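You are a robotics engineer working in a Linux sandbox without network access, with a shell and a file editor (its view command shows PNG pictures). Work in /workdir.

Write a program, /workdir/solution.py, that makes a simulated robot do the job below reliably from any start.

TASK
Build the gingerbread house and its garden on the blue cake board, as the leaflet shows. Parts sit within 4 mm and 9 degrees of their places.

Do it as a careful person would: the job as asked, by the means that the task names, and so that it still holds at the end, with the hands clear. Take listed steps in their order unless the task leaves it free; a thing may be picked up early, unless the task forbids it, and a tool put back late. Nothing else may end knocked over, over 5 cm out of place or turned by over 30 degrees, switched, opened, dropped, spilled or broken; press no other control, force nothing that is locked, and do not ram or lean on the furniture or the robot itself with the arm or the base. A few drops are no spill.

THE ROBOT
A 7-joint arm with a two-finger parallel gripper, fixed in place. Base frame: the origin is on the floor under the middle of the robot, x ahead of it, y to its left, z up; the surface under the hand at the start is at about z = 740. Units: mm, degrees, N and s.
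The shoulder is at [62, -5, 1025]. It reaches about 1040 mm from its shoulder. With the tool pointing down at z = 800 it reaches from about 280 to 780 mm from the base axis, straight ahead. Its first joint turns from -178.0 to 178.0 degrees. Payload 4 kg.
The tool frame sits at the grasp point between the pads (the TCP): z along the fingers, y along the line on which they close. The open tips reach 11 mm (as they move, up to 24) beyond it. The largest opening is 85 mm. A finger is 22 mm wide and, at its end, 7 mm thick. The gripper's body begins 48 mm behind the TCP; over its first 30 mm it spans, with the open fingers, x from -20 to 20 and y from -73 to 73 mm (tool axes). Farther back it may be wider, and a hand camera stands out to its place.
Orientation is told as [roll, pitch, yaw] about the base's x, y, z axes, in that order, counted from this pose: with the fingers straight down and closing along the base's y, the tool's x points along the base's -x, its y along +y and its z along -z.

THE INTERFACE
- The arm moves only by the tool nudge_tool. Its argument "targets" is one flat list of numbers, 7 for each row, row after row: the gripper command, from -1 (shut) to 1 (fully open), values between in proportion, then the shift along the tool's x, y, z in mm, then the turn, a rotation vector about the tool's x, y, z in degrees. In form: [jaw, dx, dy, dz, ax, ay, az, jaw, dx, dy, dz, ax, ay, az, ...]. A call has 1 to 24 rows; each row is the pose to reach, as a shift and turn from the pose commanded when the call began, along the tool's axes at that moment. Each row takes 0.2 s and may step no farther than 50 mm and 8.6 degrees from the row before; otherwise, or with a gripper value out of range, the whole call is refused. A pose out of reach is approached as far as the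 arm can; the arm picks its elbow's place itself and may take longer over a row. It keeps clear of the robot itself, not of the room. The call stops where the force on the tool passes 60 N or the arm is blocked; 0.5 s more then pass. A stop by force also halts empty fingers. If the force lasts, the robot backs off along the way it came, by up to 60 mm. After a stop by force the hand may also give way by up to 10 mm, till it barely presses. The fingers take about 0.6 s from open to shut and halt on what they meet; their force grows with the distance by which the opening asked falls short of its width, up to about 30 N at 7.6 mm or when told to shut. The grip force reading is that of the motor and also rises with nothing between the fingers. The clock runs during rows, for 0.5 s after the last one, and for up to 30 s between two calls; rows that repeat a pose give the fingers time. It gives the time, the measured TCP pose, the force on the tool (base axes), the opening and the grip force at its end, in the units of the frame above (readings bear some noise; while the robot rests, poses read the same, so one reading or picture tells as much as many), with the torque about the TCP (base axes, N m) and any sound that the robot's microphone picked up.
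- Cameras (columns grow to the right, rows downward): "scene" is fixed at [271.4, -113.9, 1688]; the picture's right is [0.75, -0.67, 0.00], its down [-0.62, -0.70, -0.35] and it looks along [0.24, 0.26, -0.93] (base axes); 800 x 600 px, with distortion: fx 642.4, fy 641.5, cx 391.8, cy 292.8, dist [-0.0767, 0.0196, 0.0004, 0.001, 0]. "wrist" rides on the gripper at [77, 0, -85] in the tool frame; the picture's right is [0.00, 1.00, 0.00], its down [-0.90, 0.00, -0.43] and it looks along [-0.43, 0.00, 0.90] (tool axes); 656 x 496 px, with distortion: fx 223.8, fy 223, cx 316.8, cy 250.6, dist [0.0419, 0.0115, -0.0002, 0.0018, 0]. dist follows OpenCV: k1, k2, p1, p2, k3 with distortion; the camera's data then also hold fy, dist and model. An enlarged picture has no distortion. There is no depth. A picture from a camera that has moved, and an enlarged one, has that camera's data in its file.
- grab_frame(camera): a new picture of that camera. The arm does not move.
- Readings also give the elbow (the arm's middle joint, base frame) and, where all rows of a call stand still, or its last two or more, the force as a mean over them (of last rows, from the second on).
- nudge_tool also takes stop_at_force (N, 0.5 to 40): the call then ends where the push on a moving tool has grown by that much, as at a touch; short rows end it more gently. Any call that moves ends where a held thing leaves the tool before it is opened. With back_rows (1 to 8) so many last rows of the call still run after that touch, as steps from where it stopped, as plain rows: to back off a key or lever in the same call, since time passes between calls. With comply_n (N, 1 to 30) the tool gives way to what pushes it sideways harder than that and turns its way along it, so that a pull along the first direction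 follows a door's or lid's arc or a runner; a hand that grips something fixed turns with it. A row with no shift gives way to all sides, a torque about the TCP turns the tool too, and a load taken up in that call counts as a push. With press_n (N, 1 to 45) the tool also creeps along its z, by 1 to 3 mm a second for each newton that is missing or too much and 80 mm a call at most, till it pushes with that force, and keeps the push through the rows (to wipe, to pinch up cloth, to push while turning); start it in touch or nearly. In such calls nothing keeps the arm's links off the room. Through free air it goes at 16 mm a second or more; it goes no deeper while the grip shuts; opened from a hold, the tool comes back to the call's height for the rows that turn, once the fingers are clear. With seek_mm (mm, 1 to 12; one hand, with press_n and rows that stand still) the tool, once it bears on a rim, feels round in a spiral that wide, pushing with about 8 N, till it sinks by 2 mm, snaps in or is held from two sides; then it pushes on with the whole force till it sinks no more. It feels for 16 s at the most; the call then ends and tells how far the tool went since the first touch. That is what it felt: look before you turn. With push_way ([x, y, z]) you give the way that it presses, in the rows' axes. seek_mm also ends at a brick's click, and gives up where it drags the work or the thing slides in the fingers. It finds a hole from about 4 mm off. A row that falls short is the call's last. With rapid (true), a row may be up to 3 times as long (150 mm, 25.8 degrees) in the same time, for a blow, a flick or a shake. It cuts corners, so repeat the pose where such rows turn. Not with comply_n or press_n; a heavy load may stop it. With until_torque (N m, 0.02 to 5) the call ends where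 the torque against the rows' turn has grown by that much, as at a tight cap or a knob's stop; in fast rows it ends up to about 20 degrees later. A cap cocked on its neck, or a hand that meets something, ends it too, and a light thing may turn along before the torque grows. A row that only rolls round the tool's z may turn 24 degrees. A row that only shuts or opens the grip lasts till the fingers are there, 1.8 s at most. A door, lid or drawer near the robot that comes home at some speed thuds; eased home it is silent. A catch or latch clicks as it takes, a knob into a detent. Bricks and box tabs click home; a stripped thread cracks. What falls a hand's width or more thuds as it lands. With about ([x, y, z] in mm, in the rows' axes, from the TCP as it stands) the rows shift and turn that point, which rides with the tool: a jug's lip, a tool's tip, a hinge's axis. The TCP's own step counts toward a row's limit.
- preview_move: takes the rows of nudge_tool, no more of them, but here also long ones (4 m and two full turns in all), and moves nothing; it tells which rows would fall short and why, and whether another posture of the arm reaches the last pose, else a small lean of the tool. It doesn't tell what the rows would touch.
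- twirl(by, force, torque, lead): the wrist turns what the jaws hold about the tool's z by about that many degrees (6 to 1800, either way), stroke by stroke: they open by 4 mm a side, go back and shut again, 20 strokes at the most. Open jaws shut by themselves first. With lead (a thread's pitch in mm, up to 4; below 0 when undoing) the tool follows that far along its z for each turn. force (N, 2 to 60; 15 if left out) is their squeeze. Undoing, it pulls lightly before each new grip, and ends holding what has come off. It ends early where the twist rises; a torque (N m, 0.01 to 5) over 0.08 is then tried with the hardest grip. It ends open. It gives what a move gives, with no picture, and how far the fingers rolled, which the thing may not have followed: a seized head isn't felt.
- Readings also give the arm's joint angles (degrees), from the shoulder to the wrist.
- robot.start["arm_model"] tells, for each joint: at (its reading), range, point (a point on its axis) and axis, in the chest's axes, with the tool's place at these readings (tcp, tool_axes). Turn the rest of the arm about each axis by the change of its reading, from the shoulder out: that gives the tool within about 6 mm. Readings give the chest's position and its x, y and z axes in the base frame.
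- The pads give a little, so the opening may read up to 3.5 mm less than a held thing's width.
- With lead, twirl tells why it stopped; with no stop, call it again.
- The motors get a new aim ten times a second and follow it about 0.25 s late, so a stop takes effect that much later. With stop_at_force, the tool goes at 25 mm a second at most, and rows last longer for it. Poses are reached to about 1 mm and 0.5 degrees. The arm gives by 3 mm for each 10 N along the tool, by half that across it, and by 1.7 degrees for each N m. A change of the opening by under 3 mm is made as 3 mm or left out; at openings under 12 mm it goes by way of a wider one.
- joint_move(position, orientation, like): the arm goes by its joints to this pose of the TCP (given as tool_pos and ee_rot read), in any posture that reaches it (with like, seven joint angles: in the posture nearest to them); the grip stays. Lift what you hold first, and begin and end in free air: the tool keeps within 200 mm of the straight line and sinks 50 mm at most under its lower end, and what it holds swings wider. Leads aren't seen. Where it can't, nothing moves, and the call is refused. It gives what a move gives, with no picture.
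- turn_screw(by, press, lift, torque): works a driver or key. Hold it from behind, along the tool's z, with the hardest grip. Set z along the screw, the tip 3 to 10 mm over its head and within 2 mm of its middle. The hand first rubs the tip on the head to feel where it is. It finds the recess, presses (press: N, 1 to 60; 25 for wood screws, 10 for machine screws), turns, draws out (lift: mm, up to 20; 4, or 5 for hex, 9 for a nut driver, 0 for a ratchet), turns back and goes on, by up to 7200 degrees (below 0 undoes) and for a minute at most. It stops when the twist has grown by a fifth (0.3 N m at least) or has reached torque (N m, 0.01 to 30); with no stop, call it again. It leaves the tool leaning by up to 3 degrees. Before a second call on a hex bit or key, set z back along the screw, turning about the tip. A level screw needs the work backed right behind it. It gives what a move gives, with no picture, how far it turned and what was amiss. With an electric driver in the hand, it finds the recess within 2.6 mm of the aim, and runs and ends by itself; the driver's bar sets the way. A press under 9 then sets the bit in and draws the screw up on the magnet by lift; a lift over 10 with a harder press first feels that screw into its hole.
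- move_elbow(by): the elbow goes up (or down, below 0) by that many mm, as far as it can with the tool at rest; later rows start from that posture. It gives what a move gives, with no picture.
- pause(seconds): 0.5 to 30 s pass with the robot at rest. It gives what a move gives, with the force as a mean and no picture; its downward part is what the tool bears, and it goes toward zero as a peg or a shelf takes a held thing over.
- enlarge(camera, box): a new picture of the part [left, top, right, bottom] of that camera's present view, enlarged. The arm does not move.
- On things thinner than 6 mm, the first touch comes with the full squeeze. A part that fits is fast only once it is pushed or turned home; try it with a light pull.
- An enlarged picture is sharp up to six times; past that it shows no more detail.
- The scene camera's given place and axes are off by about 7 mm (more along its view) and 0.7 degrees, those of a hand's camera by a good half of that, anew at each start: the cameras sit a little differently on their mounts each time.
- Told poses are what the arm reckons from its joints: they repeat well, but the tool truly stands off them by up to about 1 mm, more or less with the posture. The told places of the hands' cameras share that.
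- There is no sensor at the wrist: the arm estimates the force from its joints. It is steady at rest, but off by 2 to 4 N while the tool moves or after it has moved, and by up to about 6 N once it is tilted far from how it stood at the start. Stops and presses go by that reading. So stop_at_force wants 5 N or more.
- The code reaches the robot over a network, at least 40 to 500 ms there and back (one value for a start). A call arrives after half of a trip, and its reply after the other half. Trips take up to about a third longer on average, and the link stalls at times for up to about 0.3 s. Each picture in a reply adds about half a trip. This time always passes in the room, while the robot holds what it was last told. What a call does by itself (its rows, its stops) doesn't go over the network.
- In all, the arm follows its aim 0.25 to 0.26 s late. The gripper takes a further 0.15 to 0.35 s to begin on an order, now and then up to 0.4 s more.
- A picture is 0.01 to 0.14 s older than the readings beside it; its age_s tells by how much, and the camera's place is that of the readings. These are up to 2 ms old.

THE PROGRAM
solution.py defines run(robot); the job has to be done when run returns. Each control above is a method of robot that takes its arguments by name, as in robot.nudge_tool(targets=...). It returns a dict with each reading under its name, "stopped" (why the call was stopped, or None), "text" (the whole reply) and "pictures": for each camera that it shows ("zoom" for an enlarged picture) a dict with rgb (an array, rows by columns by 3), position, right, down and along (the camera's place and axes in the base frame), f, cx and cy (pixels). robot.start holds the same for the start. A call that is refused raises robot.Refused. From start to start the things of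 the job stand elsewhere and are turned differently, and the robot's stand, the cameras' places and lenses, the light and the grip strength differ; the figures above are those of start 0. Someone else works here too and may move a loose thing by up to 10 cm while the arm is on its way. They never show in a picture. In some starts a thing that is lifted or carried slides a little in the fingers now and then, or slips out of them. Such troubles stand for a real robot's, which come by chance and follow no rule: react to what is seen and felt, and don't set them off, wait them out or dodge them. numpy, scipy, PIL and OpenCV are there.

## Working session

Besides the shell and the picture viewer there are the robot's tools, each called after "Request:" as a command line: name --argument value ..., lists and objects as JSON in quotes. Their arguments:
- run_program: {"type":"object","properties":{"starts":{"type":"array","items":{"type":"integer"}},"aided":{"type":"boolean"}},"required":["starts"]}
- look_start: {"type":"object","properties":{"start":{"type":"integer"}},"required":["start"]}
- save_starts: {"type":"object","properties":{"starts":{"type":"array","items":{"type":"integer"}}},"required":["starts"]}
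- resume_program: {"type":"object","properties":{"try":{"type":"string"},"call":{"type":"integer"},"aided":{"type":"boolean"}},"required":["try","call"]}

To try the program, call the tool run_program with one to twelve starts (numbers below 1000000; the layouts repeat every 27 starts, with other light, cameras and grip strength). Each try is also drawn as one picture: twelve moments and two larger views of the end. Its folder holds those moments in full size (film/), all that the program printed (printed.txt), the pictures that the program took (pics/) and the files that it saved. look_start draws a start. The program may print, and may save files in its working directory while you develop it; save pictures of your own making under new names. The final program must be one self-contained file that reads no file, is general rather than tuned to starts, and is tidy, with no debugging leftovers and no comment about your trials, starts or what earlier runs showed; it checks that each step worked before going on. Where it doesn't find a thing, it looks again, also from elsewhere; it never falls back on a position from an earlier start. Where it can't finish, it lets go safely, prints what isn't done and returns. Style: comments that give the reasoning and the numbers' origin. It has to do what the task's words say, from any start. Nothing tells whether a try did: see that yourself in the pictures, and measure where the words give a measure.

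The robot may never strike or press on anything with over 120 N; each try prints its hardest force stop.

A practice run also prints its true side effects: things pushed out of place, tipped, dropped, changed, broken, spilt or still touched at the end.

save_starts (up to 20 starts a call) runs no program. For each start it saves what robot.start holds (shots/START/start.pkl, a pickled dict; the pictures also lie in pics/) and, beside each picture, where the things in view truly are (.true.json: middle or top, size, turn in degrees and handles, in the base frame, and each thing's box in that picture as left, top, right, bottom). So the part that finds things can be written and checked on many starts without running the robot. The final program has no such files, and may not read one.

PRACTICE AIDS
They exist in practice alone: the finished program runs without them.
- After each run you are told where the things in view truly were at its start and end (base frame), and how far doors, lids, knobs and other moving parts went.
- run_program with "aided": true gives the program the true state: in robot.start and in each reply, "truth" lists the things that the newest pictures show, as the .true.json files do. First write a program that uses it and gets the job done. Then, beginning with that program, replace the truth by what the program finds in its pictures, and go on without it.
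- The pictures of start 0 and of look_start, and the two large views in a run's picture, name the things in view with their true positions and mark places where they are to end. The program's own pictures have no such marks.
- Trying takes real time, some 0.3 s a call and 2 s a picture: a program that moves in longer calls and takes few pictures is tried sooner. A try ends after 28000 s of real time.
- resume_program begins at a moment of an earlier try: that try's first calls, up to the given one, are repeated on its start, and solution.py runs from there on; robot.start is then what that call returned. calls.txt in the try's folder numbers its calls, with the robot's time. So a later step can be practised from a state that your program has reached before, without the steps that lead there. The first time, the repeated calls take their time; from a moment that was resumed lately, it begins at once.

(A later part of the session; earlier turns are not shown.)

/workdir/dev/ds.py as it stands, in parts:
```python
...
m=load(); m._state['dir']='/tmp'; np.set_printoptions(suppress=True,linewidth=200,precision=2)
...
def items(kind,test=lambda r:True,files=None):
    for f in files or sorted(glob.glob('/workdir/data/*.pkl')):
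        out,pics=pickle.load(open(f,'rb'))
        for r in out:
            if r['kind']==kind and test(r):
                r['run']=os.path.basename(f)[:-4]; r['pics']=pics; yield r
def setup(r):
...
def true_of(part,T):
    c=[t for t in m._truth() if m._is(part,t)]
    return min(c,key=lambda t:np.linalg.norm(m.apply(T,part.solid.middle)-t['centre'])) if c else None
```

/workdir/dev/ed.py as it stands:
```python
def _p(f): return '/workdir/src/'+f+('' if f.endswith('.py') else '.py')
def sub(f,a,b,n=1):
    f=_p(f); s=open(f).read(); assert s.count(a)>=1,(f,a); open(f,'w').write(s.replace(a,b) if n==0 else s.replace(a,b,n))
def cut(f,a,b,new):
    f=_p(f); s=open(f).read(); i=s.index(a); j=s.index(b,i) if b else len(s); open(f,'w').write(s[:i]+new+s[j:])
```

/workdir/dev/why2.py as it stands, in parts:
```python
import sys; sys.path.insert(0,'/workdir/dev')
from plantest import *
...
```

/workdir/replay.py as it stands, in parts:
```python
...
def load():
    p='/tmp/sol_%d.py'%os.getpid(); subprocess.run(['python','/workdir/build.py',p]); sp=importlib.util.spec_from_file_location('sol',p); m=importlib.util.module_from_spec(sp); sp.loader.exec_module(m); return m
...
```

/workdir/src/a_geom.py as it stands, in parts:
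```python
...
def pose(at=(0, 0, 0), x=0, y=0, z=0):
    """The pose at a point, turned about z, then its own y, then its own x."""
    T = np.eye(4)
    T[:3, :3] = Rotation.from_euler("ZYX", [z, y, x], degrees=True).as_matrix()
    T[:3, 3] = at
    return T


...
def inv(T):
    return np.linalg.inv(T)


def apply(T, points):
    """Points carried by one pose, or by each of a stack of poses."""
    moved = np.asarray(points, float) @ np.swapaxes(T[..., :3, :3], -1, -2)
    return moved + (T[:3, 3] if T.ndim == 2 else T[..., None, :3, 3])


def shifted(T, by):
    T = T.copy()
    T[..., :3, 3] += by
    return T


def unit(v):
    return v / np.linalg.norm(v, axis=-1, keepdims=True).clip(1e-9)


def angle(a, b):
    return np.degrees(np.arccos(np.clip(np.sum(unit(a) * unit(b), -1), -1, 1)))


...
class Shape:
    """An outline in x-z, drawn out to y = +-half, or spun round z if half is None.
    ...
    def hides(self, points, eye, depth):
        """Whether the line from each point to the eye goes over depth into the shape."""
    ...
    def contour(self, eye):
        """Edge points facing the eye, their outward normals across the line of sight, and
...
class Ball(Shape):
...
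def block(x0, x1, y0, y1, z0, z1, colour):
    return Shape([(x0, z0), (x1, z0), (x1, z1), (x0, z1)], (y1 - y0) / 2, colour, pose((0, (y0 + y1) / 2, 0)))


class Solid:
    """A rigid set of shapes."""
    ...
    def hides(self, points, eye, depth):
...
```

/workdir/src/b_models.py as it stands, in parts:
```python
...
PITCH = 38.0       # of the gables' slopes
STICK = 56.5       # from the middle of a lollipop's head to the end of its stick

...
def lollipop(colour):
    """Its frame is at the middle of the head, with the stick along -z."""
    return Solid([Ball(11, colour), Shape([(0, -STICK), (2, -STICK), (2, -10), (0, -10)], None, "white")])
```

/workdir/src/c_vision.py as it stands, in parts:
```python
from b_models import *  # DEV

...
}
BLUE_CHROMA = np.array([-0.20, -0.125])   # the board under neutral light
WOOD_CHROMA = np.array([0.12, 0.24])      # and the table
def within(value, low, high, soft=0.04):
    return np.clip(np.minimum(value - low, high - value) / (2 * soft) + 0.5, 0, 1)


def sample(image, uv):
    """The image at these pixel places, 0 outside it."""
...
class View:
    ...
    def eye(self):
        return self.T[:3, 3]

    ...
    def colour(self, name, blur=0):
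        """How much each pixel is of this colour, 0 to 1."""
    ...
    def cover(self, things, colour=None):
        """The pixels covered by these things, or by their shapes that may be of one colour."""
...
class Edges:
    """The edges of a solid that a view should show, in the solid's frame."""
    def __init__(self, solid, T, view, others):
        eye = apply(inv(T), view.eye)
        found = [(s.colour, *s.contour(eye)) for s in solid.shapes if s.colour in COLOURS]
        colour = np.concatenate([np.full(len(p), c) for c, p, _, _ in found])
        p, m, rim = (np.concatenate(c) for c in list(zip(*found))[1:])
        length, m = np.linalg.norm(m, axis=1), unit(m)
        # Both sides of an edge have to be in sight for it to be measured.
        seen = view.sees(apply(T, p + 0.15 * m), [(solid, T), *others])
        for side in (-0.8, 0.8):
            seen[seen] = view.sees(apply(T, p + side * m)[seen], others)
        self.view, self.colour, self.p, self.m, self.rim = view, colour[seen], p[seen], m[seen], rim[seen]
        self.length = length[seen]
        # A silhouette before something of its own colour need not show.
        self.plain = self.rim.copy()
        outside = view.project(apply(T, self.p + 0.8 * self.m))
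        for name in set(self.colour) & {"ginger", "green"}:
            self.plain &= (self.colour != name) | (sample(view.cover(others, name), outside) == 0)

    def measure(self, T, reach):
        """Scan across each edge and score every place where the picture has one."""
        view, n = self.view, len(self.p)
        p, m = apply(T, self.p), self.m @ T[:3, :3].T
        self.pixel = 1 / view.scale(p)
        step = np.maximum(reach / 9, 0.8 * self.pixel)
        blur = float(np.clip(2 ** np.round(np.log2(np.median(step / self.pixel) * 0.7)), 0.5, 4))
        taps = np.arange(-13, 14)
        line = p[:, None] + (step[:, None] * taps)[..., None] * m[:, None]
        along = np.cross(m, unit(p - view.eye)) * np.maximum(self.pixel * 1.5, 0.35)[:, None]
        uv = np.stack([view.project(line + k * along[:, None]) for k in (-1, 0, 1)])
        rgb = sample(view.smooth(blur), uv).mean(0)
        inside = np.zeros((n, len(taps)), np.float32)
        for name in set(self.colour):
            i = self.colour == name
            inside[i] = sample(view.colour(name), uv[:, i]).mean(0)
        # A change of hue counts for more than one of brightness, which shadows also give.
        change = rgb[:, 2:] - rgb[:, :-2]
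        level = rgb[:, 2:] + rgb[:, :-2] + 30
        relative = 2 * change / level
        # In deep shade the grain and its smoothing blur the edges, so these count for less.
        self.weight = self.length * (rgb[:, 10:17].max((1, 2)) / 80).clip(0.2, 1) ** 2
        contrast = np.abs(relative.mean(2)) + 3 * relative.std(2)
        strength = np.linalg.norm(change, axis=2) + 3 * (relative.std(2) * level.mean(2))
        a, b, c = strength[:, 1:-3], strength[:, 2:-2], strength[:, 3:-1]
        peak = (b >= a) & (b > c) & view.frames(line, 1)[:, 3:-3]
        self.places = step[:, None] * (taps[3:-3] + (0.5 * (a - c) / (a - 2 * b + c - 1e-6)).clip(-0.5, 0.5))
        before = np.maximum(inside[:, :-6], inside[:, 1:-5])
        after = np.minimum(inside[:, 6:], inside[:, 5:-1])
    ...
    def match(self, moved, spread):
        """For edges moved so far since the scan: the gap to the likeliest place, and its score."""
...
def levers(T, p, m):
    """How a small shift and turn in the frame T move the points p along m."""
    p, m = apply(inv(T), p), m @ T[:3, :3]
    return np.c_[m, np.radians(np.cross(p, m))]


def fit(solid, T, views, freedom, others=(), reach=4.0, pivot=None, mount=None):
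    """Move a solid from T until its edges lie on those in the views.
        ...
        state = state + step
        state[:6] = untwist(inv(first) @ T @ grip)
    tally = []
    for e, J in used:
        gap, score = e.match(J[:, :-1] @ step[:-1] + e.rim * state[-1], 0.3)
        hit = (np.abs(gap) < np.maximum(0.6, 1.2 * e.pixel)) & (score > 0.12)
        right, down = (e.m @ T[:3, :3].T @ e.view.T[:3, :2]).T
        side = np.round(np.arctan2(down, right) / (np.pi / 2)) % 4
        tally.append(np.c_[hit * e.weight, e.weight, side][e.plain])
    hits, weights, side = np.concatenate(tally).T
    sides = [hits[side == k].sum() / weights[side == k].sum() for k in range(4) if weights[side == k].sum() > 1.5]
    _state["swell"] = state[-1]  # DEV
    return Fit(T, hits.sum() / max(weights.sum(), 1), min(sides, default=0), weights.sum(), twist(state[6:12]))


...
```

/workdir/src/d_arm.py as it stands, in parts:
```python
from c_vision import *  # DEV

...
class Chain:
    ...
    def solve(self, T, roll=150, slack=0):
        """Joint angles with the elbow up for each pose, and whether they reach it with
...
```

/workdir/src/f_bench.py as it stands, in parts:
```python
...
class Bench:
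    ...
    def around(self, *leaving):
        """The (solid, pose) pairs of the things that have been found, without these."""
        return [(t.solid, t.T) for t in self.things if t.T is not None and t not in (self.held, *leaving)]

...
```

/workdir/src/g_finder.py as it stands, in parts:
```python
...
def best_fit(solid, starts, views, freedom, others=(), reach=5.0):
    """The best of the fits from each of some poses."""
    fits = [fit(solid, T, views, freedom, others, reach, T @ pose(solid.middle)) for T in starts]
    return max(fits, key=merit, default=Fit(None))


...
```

View /tmp/m.jpg

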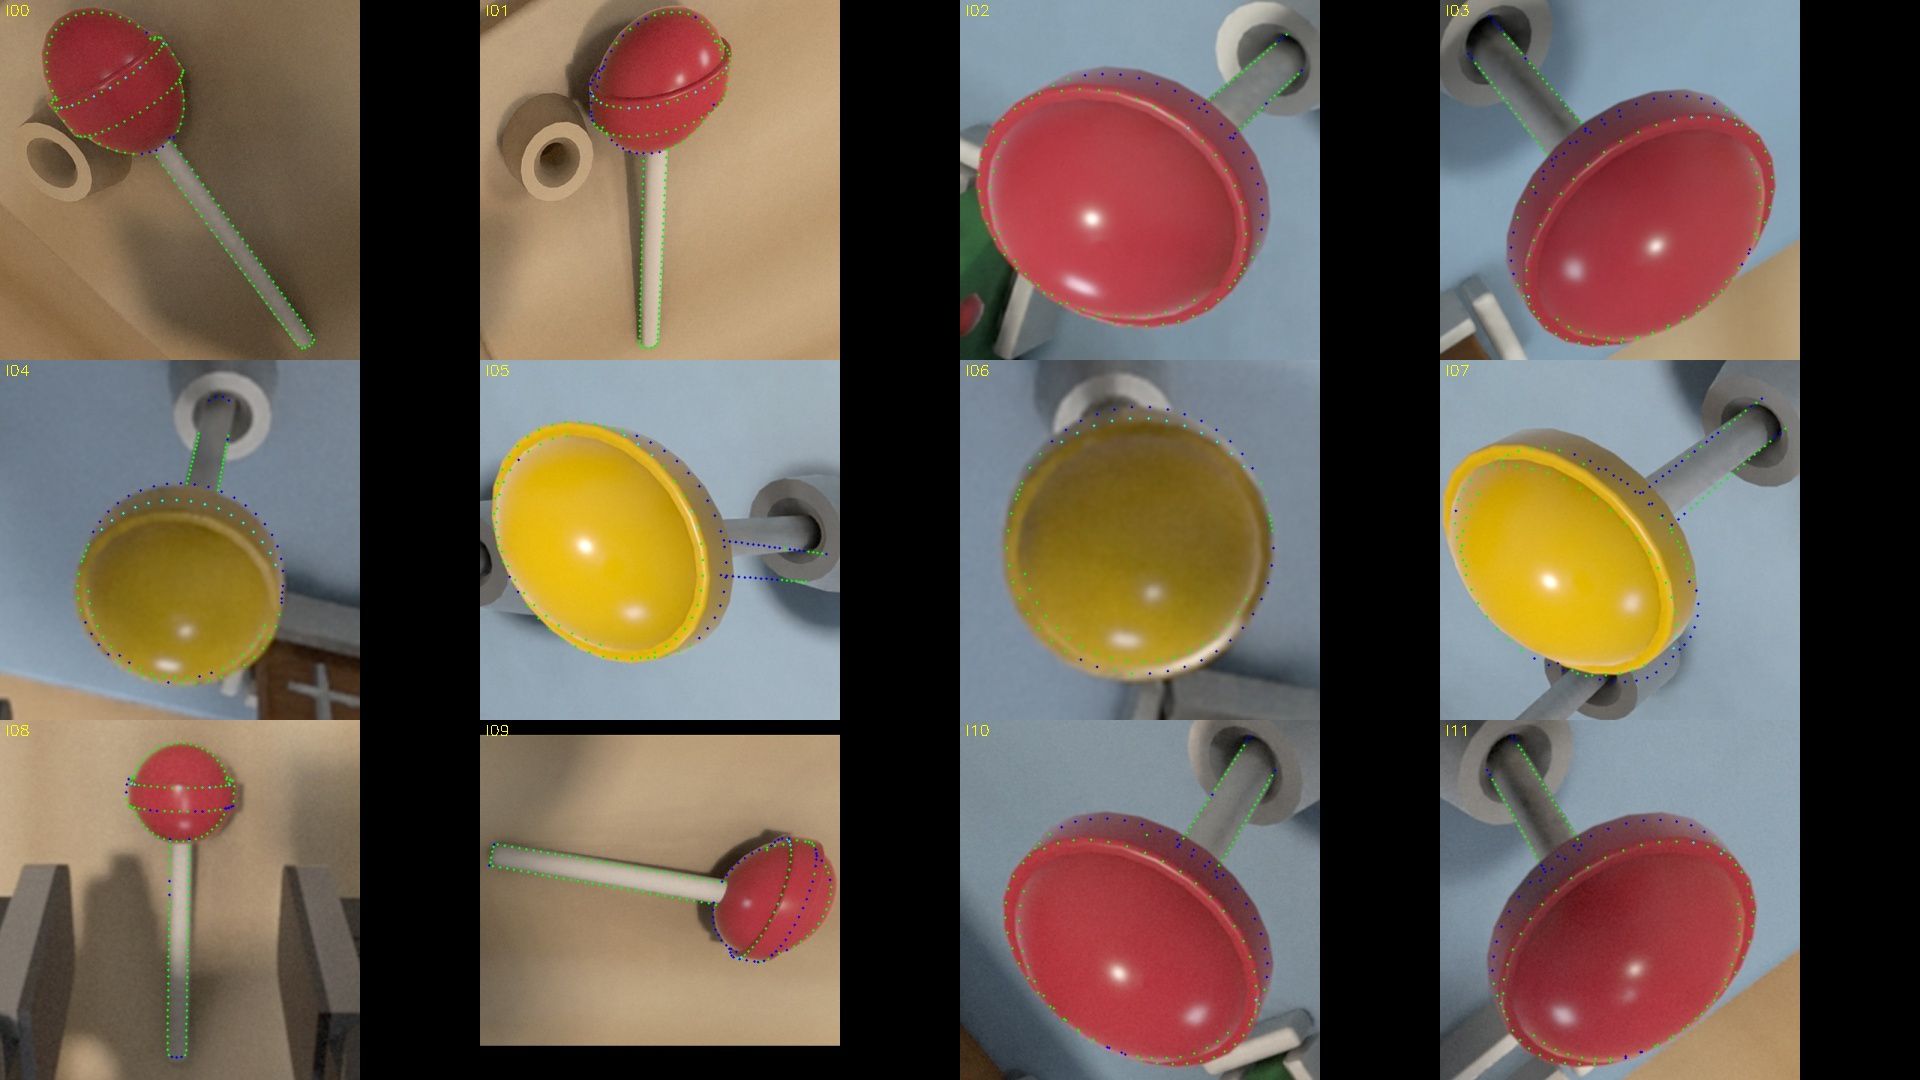

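```bash
cd /workdir && python - <<'E'
import sys; sys.path.insert(0,'/workdir/dev')
from ed import *
sub('c_vision','''BLUE_CHROMA =''','''# Toward its outline, glossy sugar mirrors its surroundings and pales to these.
PALE = {"red": ((0.15, 3.0), (-0.60, 0.20)), "yellow": ((-0.02, 0.45), (0.25, 5.0))}
BLUE_CHROMA =''')
sub('c_vision','''        inside = np.zeros((n, len(taps)), np.float32)
        for name in set(self.colour):
            i = self.colour == name
            inside[i] = sample(view.colour(name), uv[:, i]).mean(0)
''','''        inside = np.zeros((n, len(taps)), np.float32)
        for name in set(self.colour):
            i = self.colour == name
            inside[i] = sample(view.colour(name), uv[:, i]).mean(0)
            if name in PALE:
                chroma = sample(view.chroma(), uv[:, i]).mean(0)
                pale = within(chroma[..., 0], *PALE[name][0]) * within(chroma[..., 1], *PALE[name][1])
                inside[i] = np.maximum(inside[i], _state.get("pale", 0.6) * pale)
''')
sub('c_vision','''        for name in set(self.colour) & {"ginger", "green"}:
            self.plain &= (self.colour != name) | (sample(view.cover(others, name), outside) == 0)
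''','''        for name in set(self.colour) & {"ginger", "green"}:
            self.plain &= (self.colour != name) | (sample(view.cover(others, name), outside) == 0)
        for name in set(self.colour) & set(PALE):
            i, beyond = self.colour == name, self.p + 0.3 * self.m
            own = Solid([s for s in solid.shapes if s.colour == name])
            self.rim[i] &= ~own.hides(beyond[i] + 40 * unit(beyond[i] - eye), eye, 0)
            self.plain &= self.rim
''')
sub('c_vision','''        tally.append(np.c_[hit * e.weight, e.weight, side][e.plain])
    hits, weights, side = np.concatenate(tally).T
''','''        close = score / (1 + (gap / np.maximum(0.4, e.pixel)) ** 2) ** 2
        tally.append(np.c_[hit * e.weight, close * e.weight, e.weight, side][e.plain])
    hits, close, weights, side = np.concatenate(tally).T
    _state["support"] = close.sum() / (weights.sum() + 15)  # DEV
''')
E
cat > dev/lolli.py <<'E'
from ds import *
data=[]
for r in items('study',lambda r:'lolli' in r['part'] and r['q']>0.5):
    v=setup(r); p=by[r['part']]; t=true_of(p,r['found'])
    data.append((r['run'],p.kind.colour,p.T,v,b.around(p,b.leaflet),t)); r['pics']=None
data=data[::2]
def model(c,rb,R,h,rs,L):
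    return m.Solid([m.Ball(rb,c),m.Shape([(0,-h),(R,-h),(R,h),(0,h)],None,c),m.Shape([(0,-L),(rs,-L),(rs,-9),(0,-9)],None,'white')])
def score(P,pale,multi=False):
    q=[];e=[];sw=[];tl=[];su=[]; m._state['pale']=pale
    for run,c,T,v,o,t in data:
        s=model(c,*P); fs=[]
        st=[T]+([T@m.pose((0,0,-50))@m.pose(z=a)@m.pose(y=4)@m.pose(z=-a)@m.pose((0,0,50)) for a in range(0,360,90)] if multi else [])
        for S in st:
            f=m.best_fit(s,[S],v,(3,3,3,6,6,6),o,reach=5); f.sup=m._state['support']; f.sw=m._state['swell']; fs.append(f)
        f=max(fs,key=lambda f:f.sup); q.append(f.quality); sw.append(f.sw); su.append(f.sup)
        e.append(m.apply(f.T,[0,0,(P[0]-P[4])/2])-t['centre']); tl.append(m.angle(f.T[:3,2],m.Z)-t['tilt'])
    e=np.array(e); print(P,pale,multi,'q %.3f min %.2f sup %.3f'%(np.mean(q),min(q),np.mean(su)),'swell %.2f'%np.mean(sw),'err mean',e.mean(0),'sd',e.std(0),'tilt %.1f'%np.std(tl),flush=True)
for a in eval(sys.argv[1]): score(*a)
E
cd dev; (python lolli.py "[((10.1,11,2.5,2,56.5),p,mu) for p,mu in ((0,0),(.6,0),(1,0),(.6,1))]" & python lolli.py "[(P,.6,0) for P in ((9.9,11,2.5,2,56.5),(10.3,11,2.5,2,56.5),(10.1,11,2,2,56.5),(10.1,11,3,2,56.5),(10.1,11.2,2.5,2,56.5),(10.1,10.8,2.5,2,56.5),(10.1,11,2.5,2,57.2),(10.1,11,2.5,2.1,56.5))]"; wait)
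```

```text
(9.9, 11, 2.5, 2, 56.5) 0.6 0 q 0.878 min 0.68 sup 0.509 swell 0.11 err mean [-0.22 -0.32  0.99] sd [0.72 0.97 0.87] tilt 2.0
(10.1, 11, 2.5, 2, 56.5) 0 0 q 0.690 min 0.46 sup 0.434 swell 0.06 err mean [-0.18 -0.32  0.77] sd [0.82 0.85 1.2 ] tilt 2.3
(10.3, 11, 2.5, 2, 56.5) 0.6 0 q 0.880 min 0.70 sup 0.509 swell 0.11 err mean [-0.21 -0.35  1.06] sd [0.73 1.01 0.81] tilt 2.1
(10.1, 11, 2.5, 2, 56.5) 0.6 0 q 0.877 min 0.69 sup 0.518 swell 0.12 err mean [-0.22 -0.35  1.03] sd [0.72 0.99 0.81] tilt 2.0
(10.1, 11, 2, 2, 56.5) 0.6 0 q 0.867 min 0.70 sup 0.494 swell 0.11 err mean [-0.14 -0.18  1.31] sd [0.82 0.99 0.78] tilt 2.2
(10.1, 11, 2.5, 2, 56.5) 1 0 q 0.885 min 0.68 sup 0.606 swell 0.14 err mean [-0.17 -0.32  1.11] sd [0.82 0.91 0.78] tilt 1.9
(10.1, 11, 3, 2, 56.5) 0.6 0 q 0.868 min 0.61 sup 0.520 swell 0.08 err mean [-0.19 -0.4   0.68] sd [0.77 0.92 1.15] tilt 2.1
(10.1, 11.2, 2.5, 2, 56.5) 0.6 0 q 0.861 min 0.66 sup 0.510 swell 0.06 err mean [-0.21 -0.35  0.77] sd [0.73 0.91 1.09] tilt 2.0
(10.1, 10.8, 2.5, 2, 56.5) 0.6 0 q 0.885 min 0.69 sup 0.491 swell 0.15 err mean [-0.12 -0.23  1.19] sd [0.77 0.97 0.82] tilt 2.0
(10.1, 11, 2.5, 2, 57.2) 0.6 0 q 0.875 min 0.68 sup 0.515 swell 0.12 err mean [-0.22 -0.3   0.7 ] sd [0.73 0.94 0.91] tilt 2.0
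(10.1, 11, 2.5, 2.1, 56.5) 0.6 0 q 0.888 min 0.69 sup 0.512 swell 0.07 err mean [-0.15 -0.27  1.07] sd [0.75 0.93 0.85] tilt 1.9
(10.1, 11, 2.5, 2, 56.5) 0.6 1 q 0.907 min 0.77 sup 0.547 swell 0.13 err mean [-0.12 -0.09  1.07] sd [0.84 0.72 0.74] tilt 1.6
```

```bash
cd /workdir/dev && cat > bias.py <<'E'
from ds import *
import collections
D=collections.defaultdict(list); R=collections.defaultdict(list)
for r in items('study',lambda r:r['q']>0.7):
    setup(r); p=by[r['part']]; t=true_of(p,r['found']); e=m.apply(r['found'],p.solid.middle)-t['centre']
    if np.linalg.norm(e)<4:
        g=m.apply(m.inv(b.board.T),m.apply(r['found'],p.solid.middle))-m.apply(p.goal,p.solid.middle)
        D[r['part'].replace('left ','').replace('right ','')].append(np.r_[e,g if np.linalg.norm(g)<4.5 else [np.nan]*3]); R[r['run']].append(e)
for k,v in D.items(): print('%-20s'%k,len(v),np.nanmean(v,0),np.nanstd(v,0))
for k,v in R.items(): print(k,np.mean(v,0),np.std(v,0))
E
python bias.py; cd ..; grep -h calibrated runs/024_*/log.txt | cut -c1-150 | awk 'NR%4==2||NR%4==3'; grep -h "holder q" runs/024_*/log.txt | head -12 | cut -c1-100
```

```text
window gable         4 [-0.6  -0.43  0.88  0.18 -0.07  1.68] [0.24 0.24 0.27 0.7  0.16 0.27]
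door gable           4 [-0.78 -0.38  0.95  0.04  0.2   1.75] [0.4  0.46 0.15 0.76 0.36 0.15]
side piece           7 [0.03 0.32 0.26 0.05 0.55 1.06] [0.72 0.4  0.35 0.33 0.76 0.35]
roof                 8 [-0.59  0.06 -0.04 -0.19  0.16  0.55] [0.62 0.69 0.3  0.86 0.44 0.3 ]
chimney              29 [-0.29  0.45  1.88  0.32 -0.08  2.99] [0.68 0.53 0.59 0.85 0.81 0.43]
forked tree half     10 [-0.12 -0.42  0.85  0.17  0.13  1.44] [0.57 0.75 0.23 0.58 0.33 0.2 ]
pointed tree half    4 [0.22 0.04 0.21 0.23 0.65 1.01] [0.2  0.73 0.29 0.47 0.69 0.29]
red lollipop         12 [-0.09 -0.17  0.95 -1.8  -1.7   1.68] [0.63 1.02 0.78 0.85 0.75 0.23]
yellow lollipop      10 [ 0.39  0.39  0.63 -0.36  0.56  1.54] [0.68 0.47 0.58 1.88 2.13 0.71]
fence                4 [-0.12 -0.27  1.46 -0.01  0.43  1.66] [0.63 0.31 0.36 0.39 0.29 0.36]
figure               3 [-0.05 -1.07 -1.5  -1.53  0.31  1.27] [0.28 0.08 0.51 1.67 0.24 1.38]
024_start0 [-0.24 -0.14  1.07] [0.8  0.83 0.92]
024_start2 [-0.45  0.09  0.81] [0.57 0.45 0.71]
024_start3 [-0.2   0.13  1.12] [0.56 0.81 1.23]
024_start44 [0.14 0.17 0.81] [0.65 0.7  0.6 ]
[47/11] calibrated q0.97/0.91 n1490 at [528.  158.8 753.1] ypr [-85.7   0.    0. ] [ 0.01  0.03 -0.06  0.   -0.    0.  ]
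[47/12] calibrated q0.88/0.83 n12628 at [528.3 159.  753.2] ypr [-85.7   0.    0. ] [-0.65 -0.38 -1.5  -0.06  0.01  0.05]
[60/11] calibrated q0.91/0.83 n1493 at [507.3 213.8 753.1] ypr [ 9.8  0.  -0. ] [ 0.02  0.07 -0.03  0.01 -0.    0.01]
[60/12] calibrated q0.87/0.80 n12743 at [507.9 214.1 753.4] ypr [ 9.9  0.1 -0. ] [ 0.72 -0.13 -1.01 -0.01 -0.03 -0.11]
[54/11] calibrated q0.96/0.92 n1476 at [292.6 503.  753.2] ypr [-45.7   0.    0. ] [-0.02  0.    0.03  0.    0.01 -0.01]
[54/12] calibrated q0.85/0.81 n12818 at [292.9 503.6 753.1] ypr [-45.7   0.   -0. ] [-0.68 -0.73 -1.56 -0.11  0.02  0.01]
[58/11] calibrated q0.98/0.92 n1536 at [238.6 464.2 753.1] ypr [37.8 -0.  -0. ] [ 0.06  0.05 -0.03  0.   -0.01 -0.01]
[58/13] calibrated q0.85/0.78 n12735 at [238.5 464.2 753.2] ypr [37.8 -0.  -0.1] [-0.65 -0.61 -1.41 -0.09  0.05  0.11]
[14/8] slotted holder q0.84/0.73 n1813 at [488.  389.6 749.8] ypr [-0.1 -0.   0. ]
[14/9] flat holder q0.74/0.64 n2030 at [470.5 -67.6 749.6] ypr [ 0.2 -0.   0. ]
[59/18] slotted holder q0.81/0.75 n3430 at [481.7 388.3 751.3] ypr [-0.4 -0.   0. ]
[71/23] flat holder q0.76/0.70 n4290 at [462.6 -67.8 751.4] ypr [-0.  0.  0.]
[533/71] slotted holder q0.80/0.66 n230 at [482.6 387.2 750. ] ypr [-1.8 -0.   0. ]
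[533/72] flat holder q0.63/0.43 n447 at [462.8 -68.4 750.1] ypr [-0.1  0.   0. ]
[597/83] slotted holder q0.76/0.58 n230 at [482.7 386.8 750. ] ypr [-2. -0.  0.]
[597/83] flat holder q0.63/0.40 n449 at [463.  -68.2 750.1] ypr [-0.1  0.   0. ]
[727/97] slotted holder q0.82/0.73 n231 at [482.7 386.8 750. ] ypr [-1.9 -0.   0. ]
[727/97] flat holder q0.61/0.42 n440 at [462.8 -68.4 750.1] ypr [-0.1  0.   0. ]
[806/108] slotted holder q0.82/0.67 n230 at [482.8 387.2 750. ] ypr [-1.7 -0.   0. ]
[806/109] flat holder q0.64/0.42 n439 at [462.7 -68.3 750.1] ypr [-0.1  0.   0. ]
```

```bash
cd /workdir && python - <<'E'
import sys; sys.path.insert(0,'/workdir/dev')
from ed import *
sub('b_models','''    return Solid([Ball(11, colour), Shape([(0, -STICK), (2, -STICK), (2, -10), (0, -10)], None, "white")])''',
'''    band = Shape([(0, -2.6), (11, -2.6), (11, 2.6), (0, 2.6)], None, colour)
    stick = Shape([(0, -STICK), (2, -STICK), (2, -9), (0, -9)], None, "white")
    return Solid([Ball(10.1, colour), band, stick])''')
sub('b_models','STICK = 56.5 ','STICK = 57.0 ')
sub('c_vision','_state.get("pale", 0.6) * pale','0.8 * pale')
E
cat > dev/boardopt.py <<'E'
from ds import *
P0=dict(house=52,gy=39,wx=44,tx=88,ty=32,fx=82,fy=30,nx=72,ny=98,sx=24,sy=58,
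 ri=4.05,ro=7.6,rh=8.8,rc=1.4,rd=1.8,gl=33,wl=24.8,tl=10.4,tc=18.6,fl=18.8,nl=32,gs=52.5,ts=30.3,fs=20.3,ns=33.2,sw=2.4,sh=7,sl=7.5,sc=0.5,
 kb=7.8,kt=6.5,kf=4.0,kh=14,bx=130,by=117.5,bz=0)
if os.path.exists('/tmp/P.json'): P0.update(json.load(open('/tmp/P.json')))
def board(**k):
    globals().update(k); pose=m.pose; S=m.Shape
    def rails(at,h): return [S([(ri,0),(ro,0),(ro,rh),(ri+rc,rh),(ri,rh-rd)],h,'white',at@pose(z=t)) for t in (90,-90)]
    def stops(at,x): return [S([(x,0),(x+sw,0),(x+sw,sh-sc),(x+sw-sc,sh),(x+sc,sh),(x,sh-sc)],sl,'white',at@pose(z=t)) for t in (0,180)]
    H=pose((0,house,0)); T=pose((-tx,-ty,0)); F=pose((fx,-fy,0))
    return m.Solid([m.block(-bx,bx,-by,by,-14,bz,'blue')]+sum([rails(H@pose((0,y,0)),gl)+stops(H@pose((0,y,0)),gs) for y in (-gy,gy)]+[rails(H@pose((x,0,0),z=90),wl) for x in (-wx,wx)]
      +[rails(T@pose((x,0,0)),tl) for x in (-tc,tc)]+[stops(T,ts),rails(F,fl)+stops(F,fs)]+[rails(pose((x,-ny,0)),nl)+stops(pose((x,-ny,0)),ns) for x in (-nx,nx)]
      +[[S([(2.8,0),(kb,0),(kt,kh),(kf,kh),(2.8,kh-3.8)],None,'white',pose((x,-sy,0)))] for x in (-sx,sx)],[]))
data=[]
for i,r in enumerate(items('fit_board',lambda r:r['t']<800)):
    if i%6==0:
        v=setup(r)[0]; data.append([v,m.shifted(b.board.T,0.8*m.Z),b.around(b.board,b.leaflet),r['place']])
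    r['pics']=None
print(len(data))
def refit(P):
    s=board(**P); su=[]
    for d in data:
        v,T,o,pl=d; fs=[]
        for reach in (1.2,3):
            f=m.fit(s,T,[v],(2,2,1.5,.1,.1,.3),o,reach=reach,pivot=m.pose(pl[:3,3])); fs.append((m._state['support'],f.T)); 
        q,d[1]=max(fs,key=lambda x:x[0]); su.append(q)
    print('support %.4f z %.2f'%(np.mean(su),np.mean([d[1][2,3] for d in data])),flush=True)
def residuals(P):
    # Gauss-Newton on the parameters: edges of a changed model are paired with the old ones shape by shape
    s=board(**P); keys=[k for k in P if k not in FIX]; alt=[board(**{**P,k:P[k]+0.02}) for k in keys]
    H=np.zeros((len(keys),)*2); g=np.zeros(len(keys))
    from scipy.spatial import cKDTree
    for v,T,o,pl in data:
        e=m.Edges(s,T,v,o); e.measure(T,0.9); gap,sc_=e.match(np.zeros(len(e.p)),0.45); eye=m.apply(m.inv(T),v.eye)
        J=[]
        for a in alt:
            p=np.concatenate([x.contour(eye)[0] for x in a.shapes]); d,i=cKDTree(p).query(e.p)
            J.append(np.where(d<0.06,np.sum((p[i]-e.p)*e.m,1)/0.02,0))
        J=np.transpose(J); w=e.weight*sc_/(0.2**2+e.pixel**2)/(1+(gap/0.45)**2)**2
        N=np.c_[m.levers(T,m.apply(T,e.p),e.m@T[:3,:3].T),e.rim]; A=(N.T*w)@N+np.diag(1/np.array([2,2,1.5,.1,.1,.3,.15])**2); Bm=(N.T*w)@J
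        K=np.linalg.solve(A,Bm); H+=(J.T*w)@J-Bm.T@K; g+=(J.T*w)@gap-K.T@((N.T*w)@gap)
    st=np.linalg.solve(H+np.eye(len(keys))*30,g); return {**P,**{k:round(P[k]+1.5*x,2) for k,x in zip(keys,st)}}
FIX=set(sys.argv[1].split(','))
P=P0
for it in range(int(sys.argv[2])):
    refit(P); P=residuals(P); print(' '.join('%s=%g'%kv for kv in P.items() if kv[0] not in FIX),flush=True)
json.dump(P,open('/tmp/P.json','w'))
E
cd dev; rm -f /tmp/P.json; time python boardopt.py ny,house,gy,nx 4
```

```text
45
support 0.4440 z 755.09
wx=44.03 tx=88.03 ty=32 fx=82.1 fy=29.91 sx=24.03 sy=57.95 ri=4.04 ro=7.58 rh=9.04 rc=1.45 rd=1.84 gl=32.97 wl=24.78 tl=10.38 tc=18.56 fl=18.79 nl=31.94 gs=52.42 ts=30.32 fs=20.22 ns=33.27 sw=2.51 sh=7.1 sl=7.51 sc=0.25 kb=7.79 kt=6.47 kf=3.88 kh=14.26 bx=129.81 by=117.41 bz=-0.81
support 0.4773 z 755.06
wx=44.03 tx=88.05 ty=32.01 fx=82.09 fy=29.91 sx=24 sy=57.97 ri=4.03 ro=7.61 rh=9.22 rc=1.46 rd=1.83 gl=32.95 wl=24.78 tl=10.37 tc=18.54 fl=18.77 nl=31.92 gs=52.33 ts=30.32 fs=20.2 ns=33.29 sw=2.59 sh=7.15 sl=7.5 sc=0.08 kb=7.76 kt=6.48 kf=3.89 kh=14.44 bx=129.74 by=117.33 bz=-1.76
support 0.5279 z 755.28
wx=44.02 tx=88.06 ty=32.02 fx=82.04 fy=29.92 sx=23.99 sy=57.98 ri=4.03 ro=7.6 rh=9.32 rc=1.46 rd=1.81 gl=32.93 wl=24.79 tl=10.34 tc=18.54 fl=18.75 nl=31.9 gs=52.33 ts=30.32 fs=20.21 ns=33.3 sw=2.58 sh=7.13 sl=7.53 sc=0 kb=7.73 kt=6.47 kf=3.89 kh=14.52 bx=129.71 by=117.21 bz=-1.85
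support 0.5278 z 755.43
wx=44.01 tx=88.07 ty=32.02 fx=82 fy=29.94 sx=23.99 sy=57.98 ri=4.04 ro=7.59 rh=9.39 rc=1.45 rd=1.78 gl=32.9 wl=24.81 tl=10.33 tc=18.54 fl=18.71 nl=31.89 gs=52.37 ts=30.44 fs=20.29 ns=33.41 sw=2.33 sh=7.46 sl=7.54 sc=0 kb=7.7 kt=6.47 kf=3.89 kh=14.61 bx=129.65 by=117.19 bz=-1.73
real	1m19.252s
user	1m28.871s
sys	0m0.827s
```

```bash
cd /workdir && ls && wc -l src/*.py && ls bak dev runs | head -120
```

```text
bak
build.py
data
dev
dump.py
mosaic.py
pics
replay.py
runs
shots
solution.py
src
start0
   318 src/a_geom.py
   146 src/b_models.py
   406 src/c_vision.py
   200 src/d_arm.py
   188 src/e_parts.py
   182 src/f_bench.py
   352 src/g_finder.py
   158 src/h_planner.py
   189 src/i_builder.py
    78 src/z_dev.py
  2217 total
bak:
src_015
src_021
src_022
src_023
src_024

dev:
aim.py
at.sh
bias.py
boardfit.py
boardfit2.py
boardfit3.py
boardopt.py
cal.pkl
cal2.pkl
cmp.py
data.py
ds.py
dumpstate.py
dumpviews.py
ed.py
hov.py
kin.py
lolli.py
lolli2.py
partfit.py
plantest.py
pmodels.py
poses16.pkl
rect.py
scenecal16.pkl
shapes.py
state0.pkl
state1.pkl
state10.pkl
state12.pkl
state13.pkl
state14.pkl
state15.pkl
state17.pkl
state18.pkl
state2.pkl
state20.pkl
state22.pkl
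state3.pkl
state4.pkl
state5.pkl
state7.pkl
state8.pkl
state9.pkl
tools.py
why.py
why2.py
xbase.py
xtra.py

runs:
003_start0
004_start3
005_start6
006_start6
007_start16
008_start16
009_start16
010_start11
010_start23
011_start19
011_start23
011_start7
012_start24
012_start4
013_start0
013_start12
013_start20
013_start22
013_start24
013_start5
014_start0
014_start12
014_start5
015_start3
015_start7
016_start3
017_start3
018_start3
019_start3
020_start16
020_start19
021_start3
021_start7
022_start0
022_start2
022_start22
022_start3
022_start5
022_start7
023_start28
023_start31
023_start35
023_start36
023_start37
023_start39
023_start40
023_start41
023_start42
023_start44
023_start45
023_start47
024_start0
024_start2
024_start3
024_start44
```

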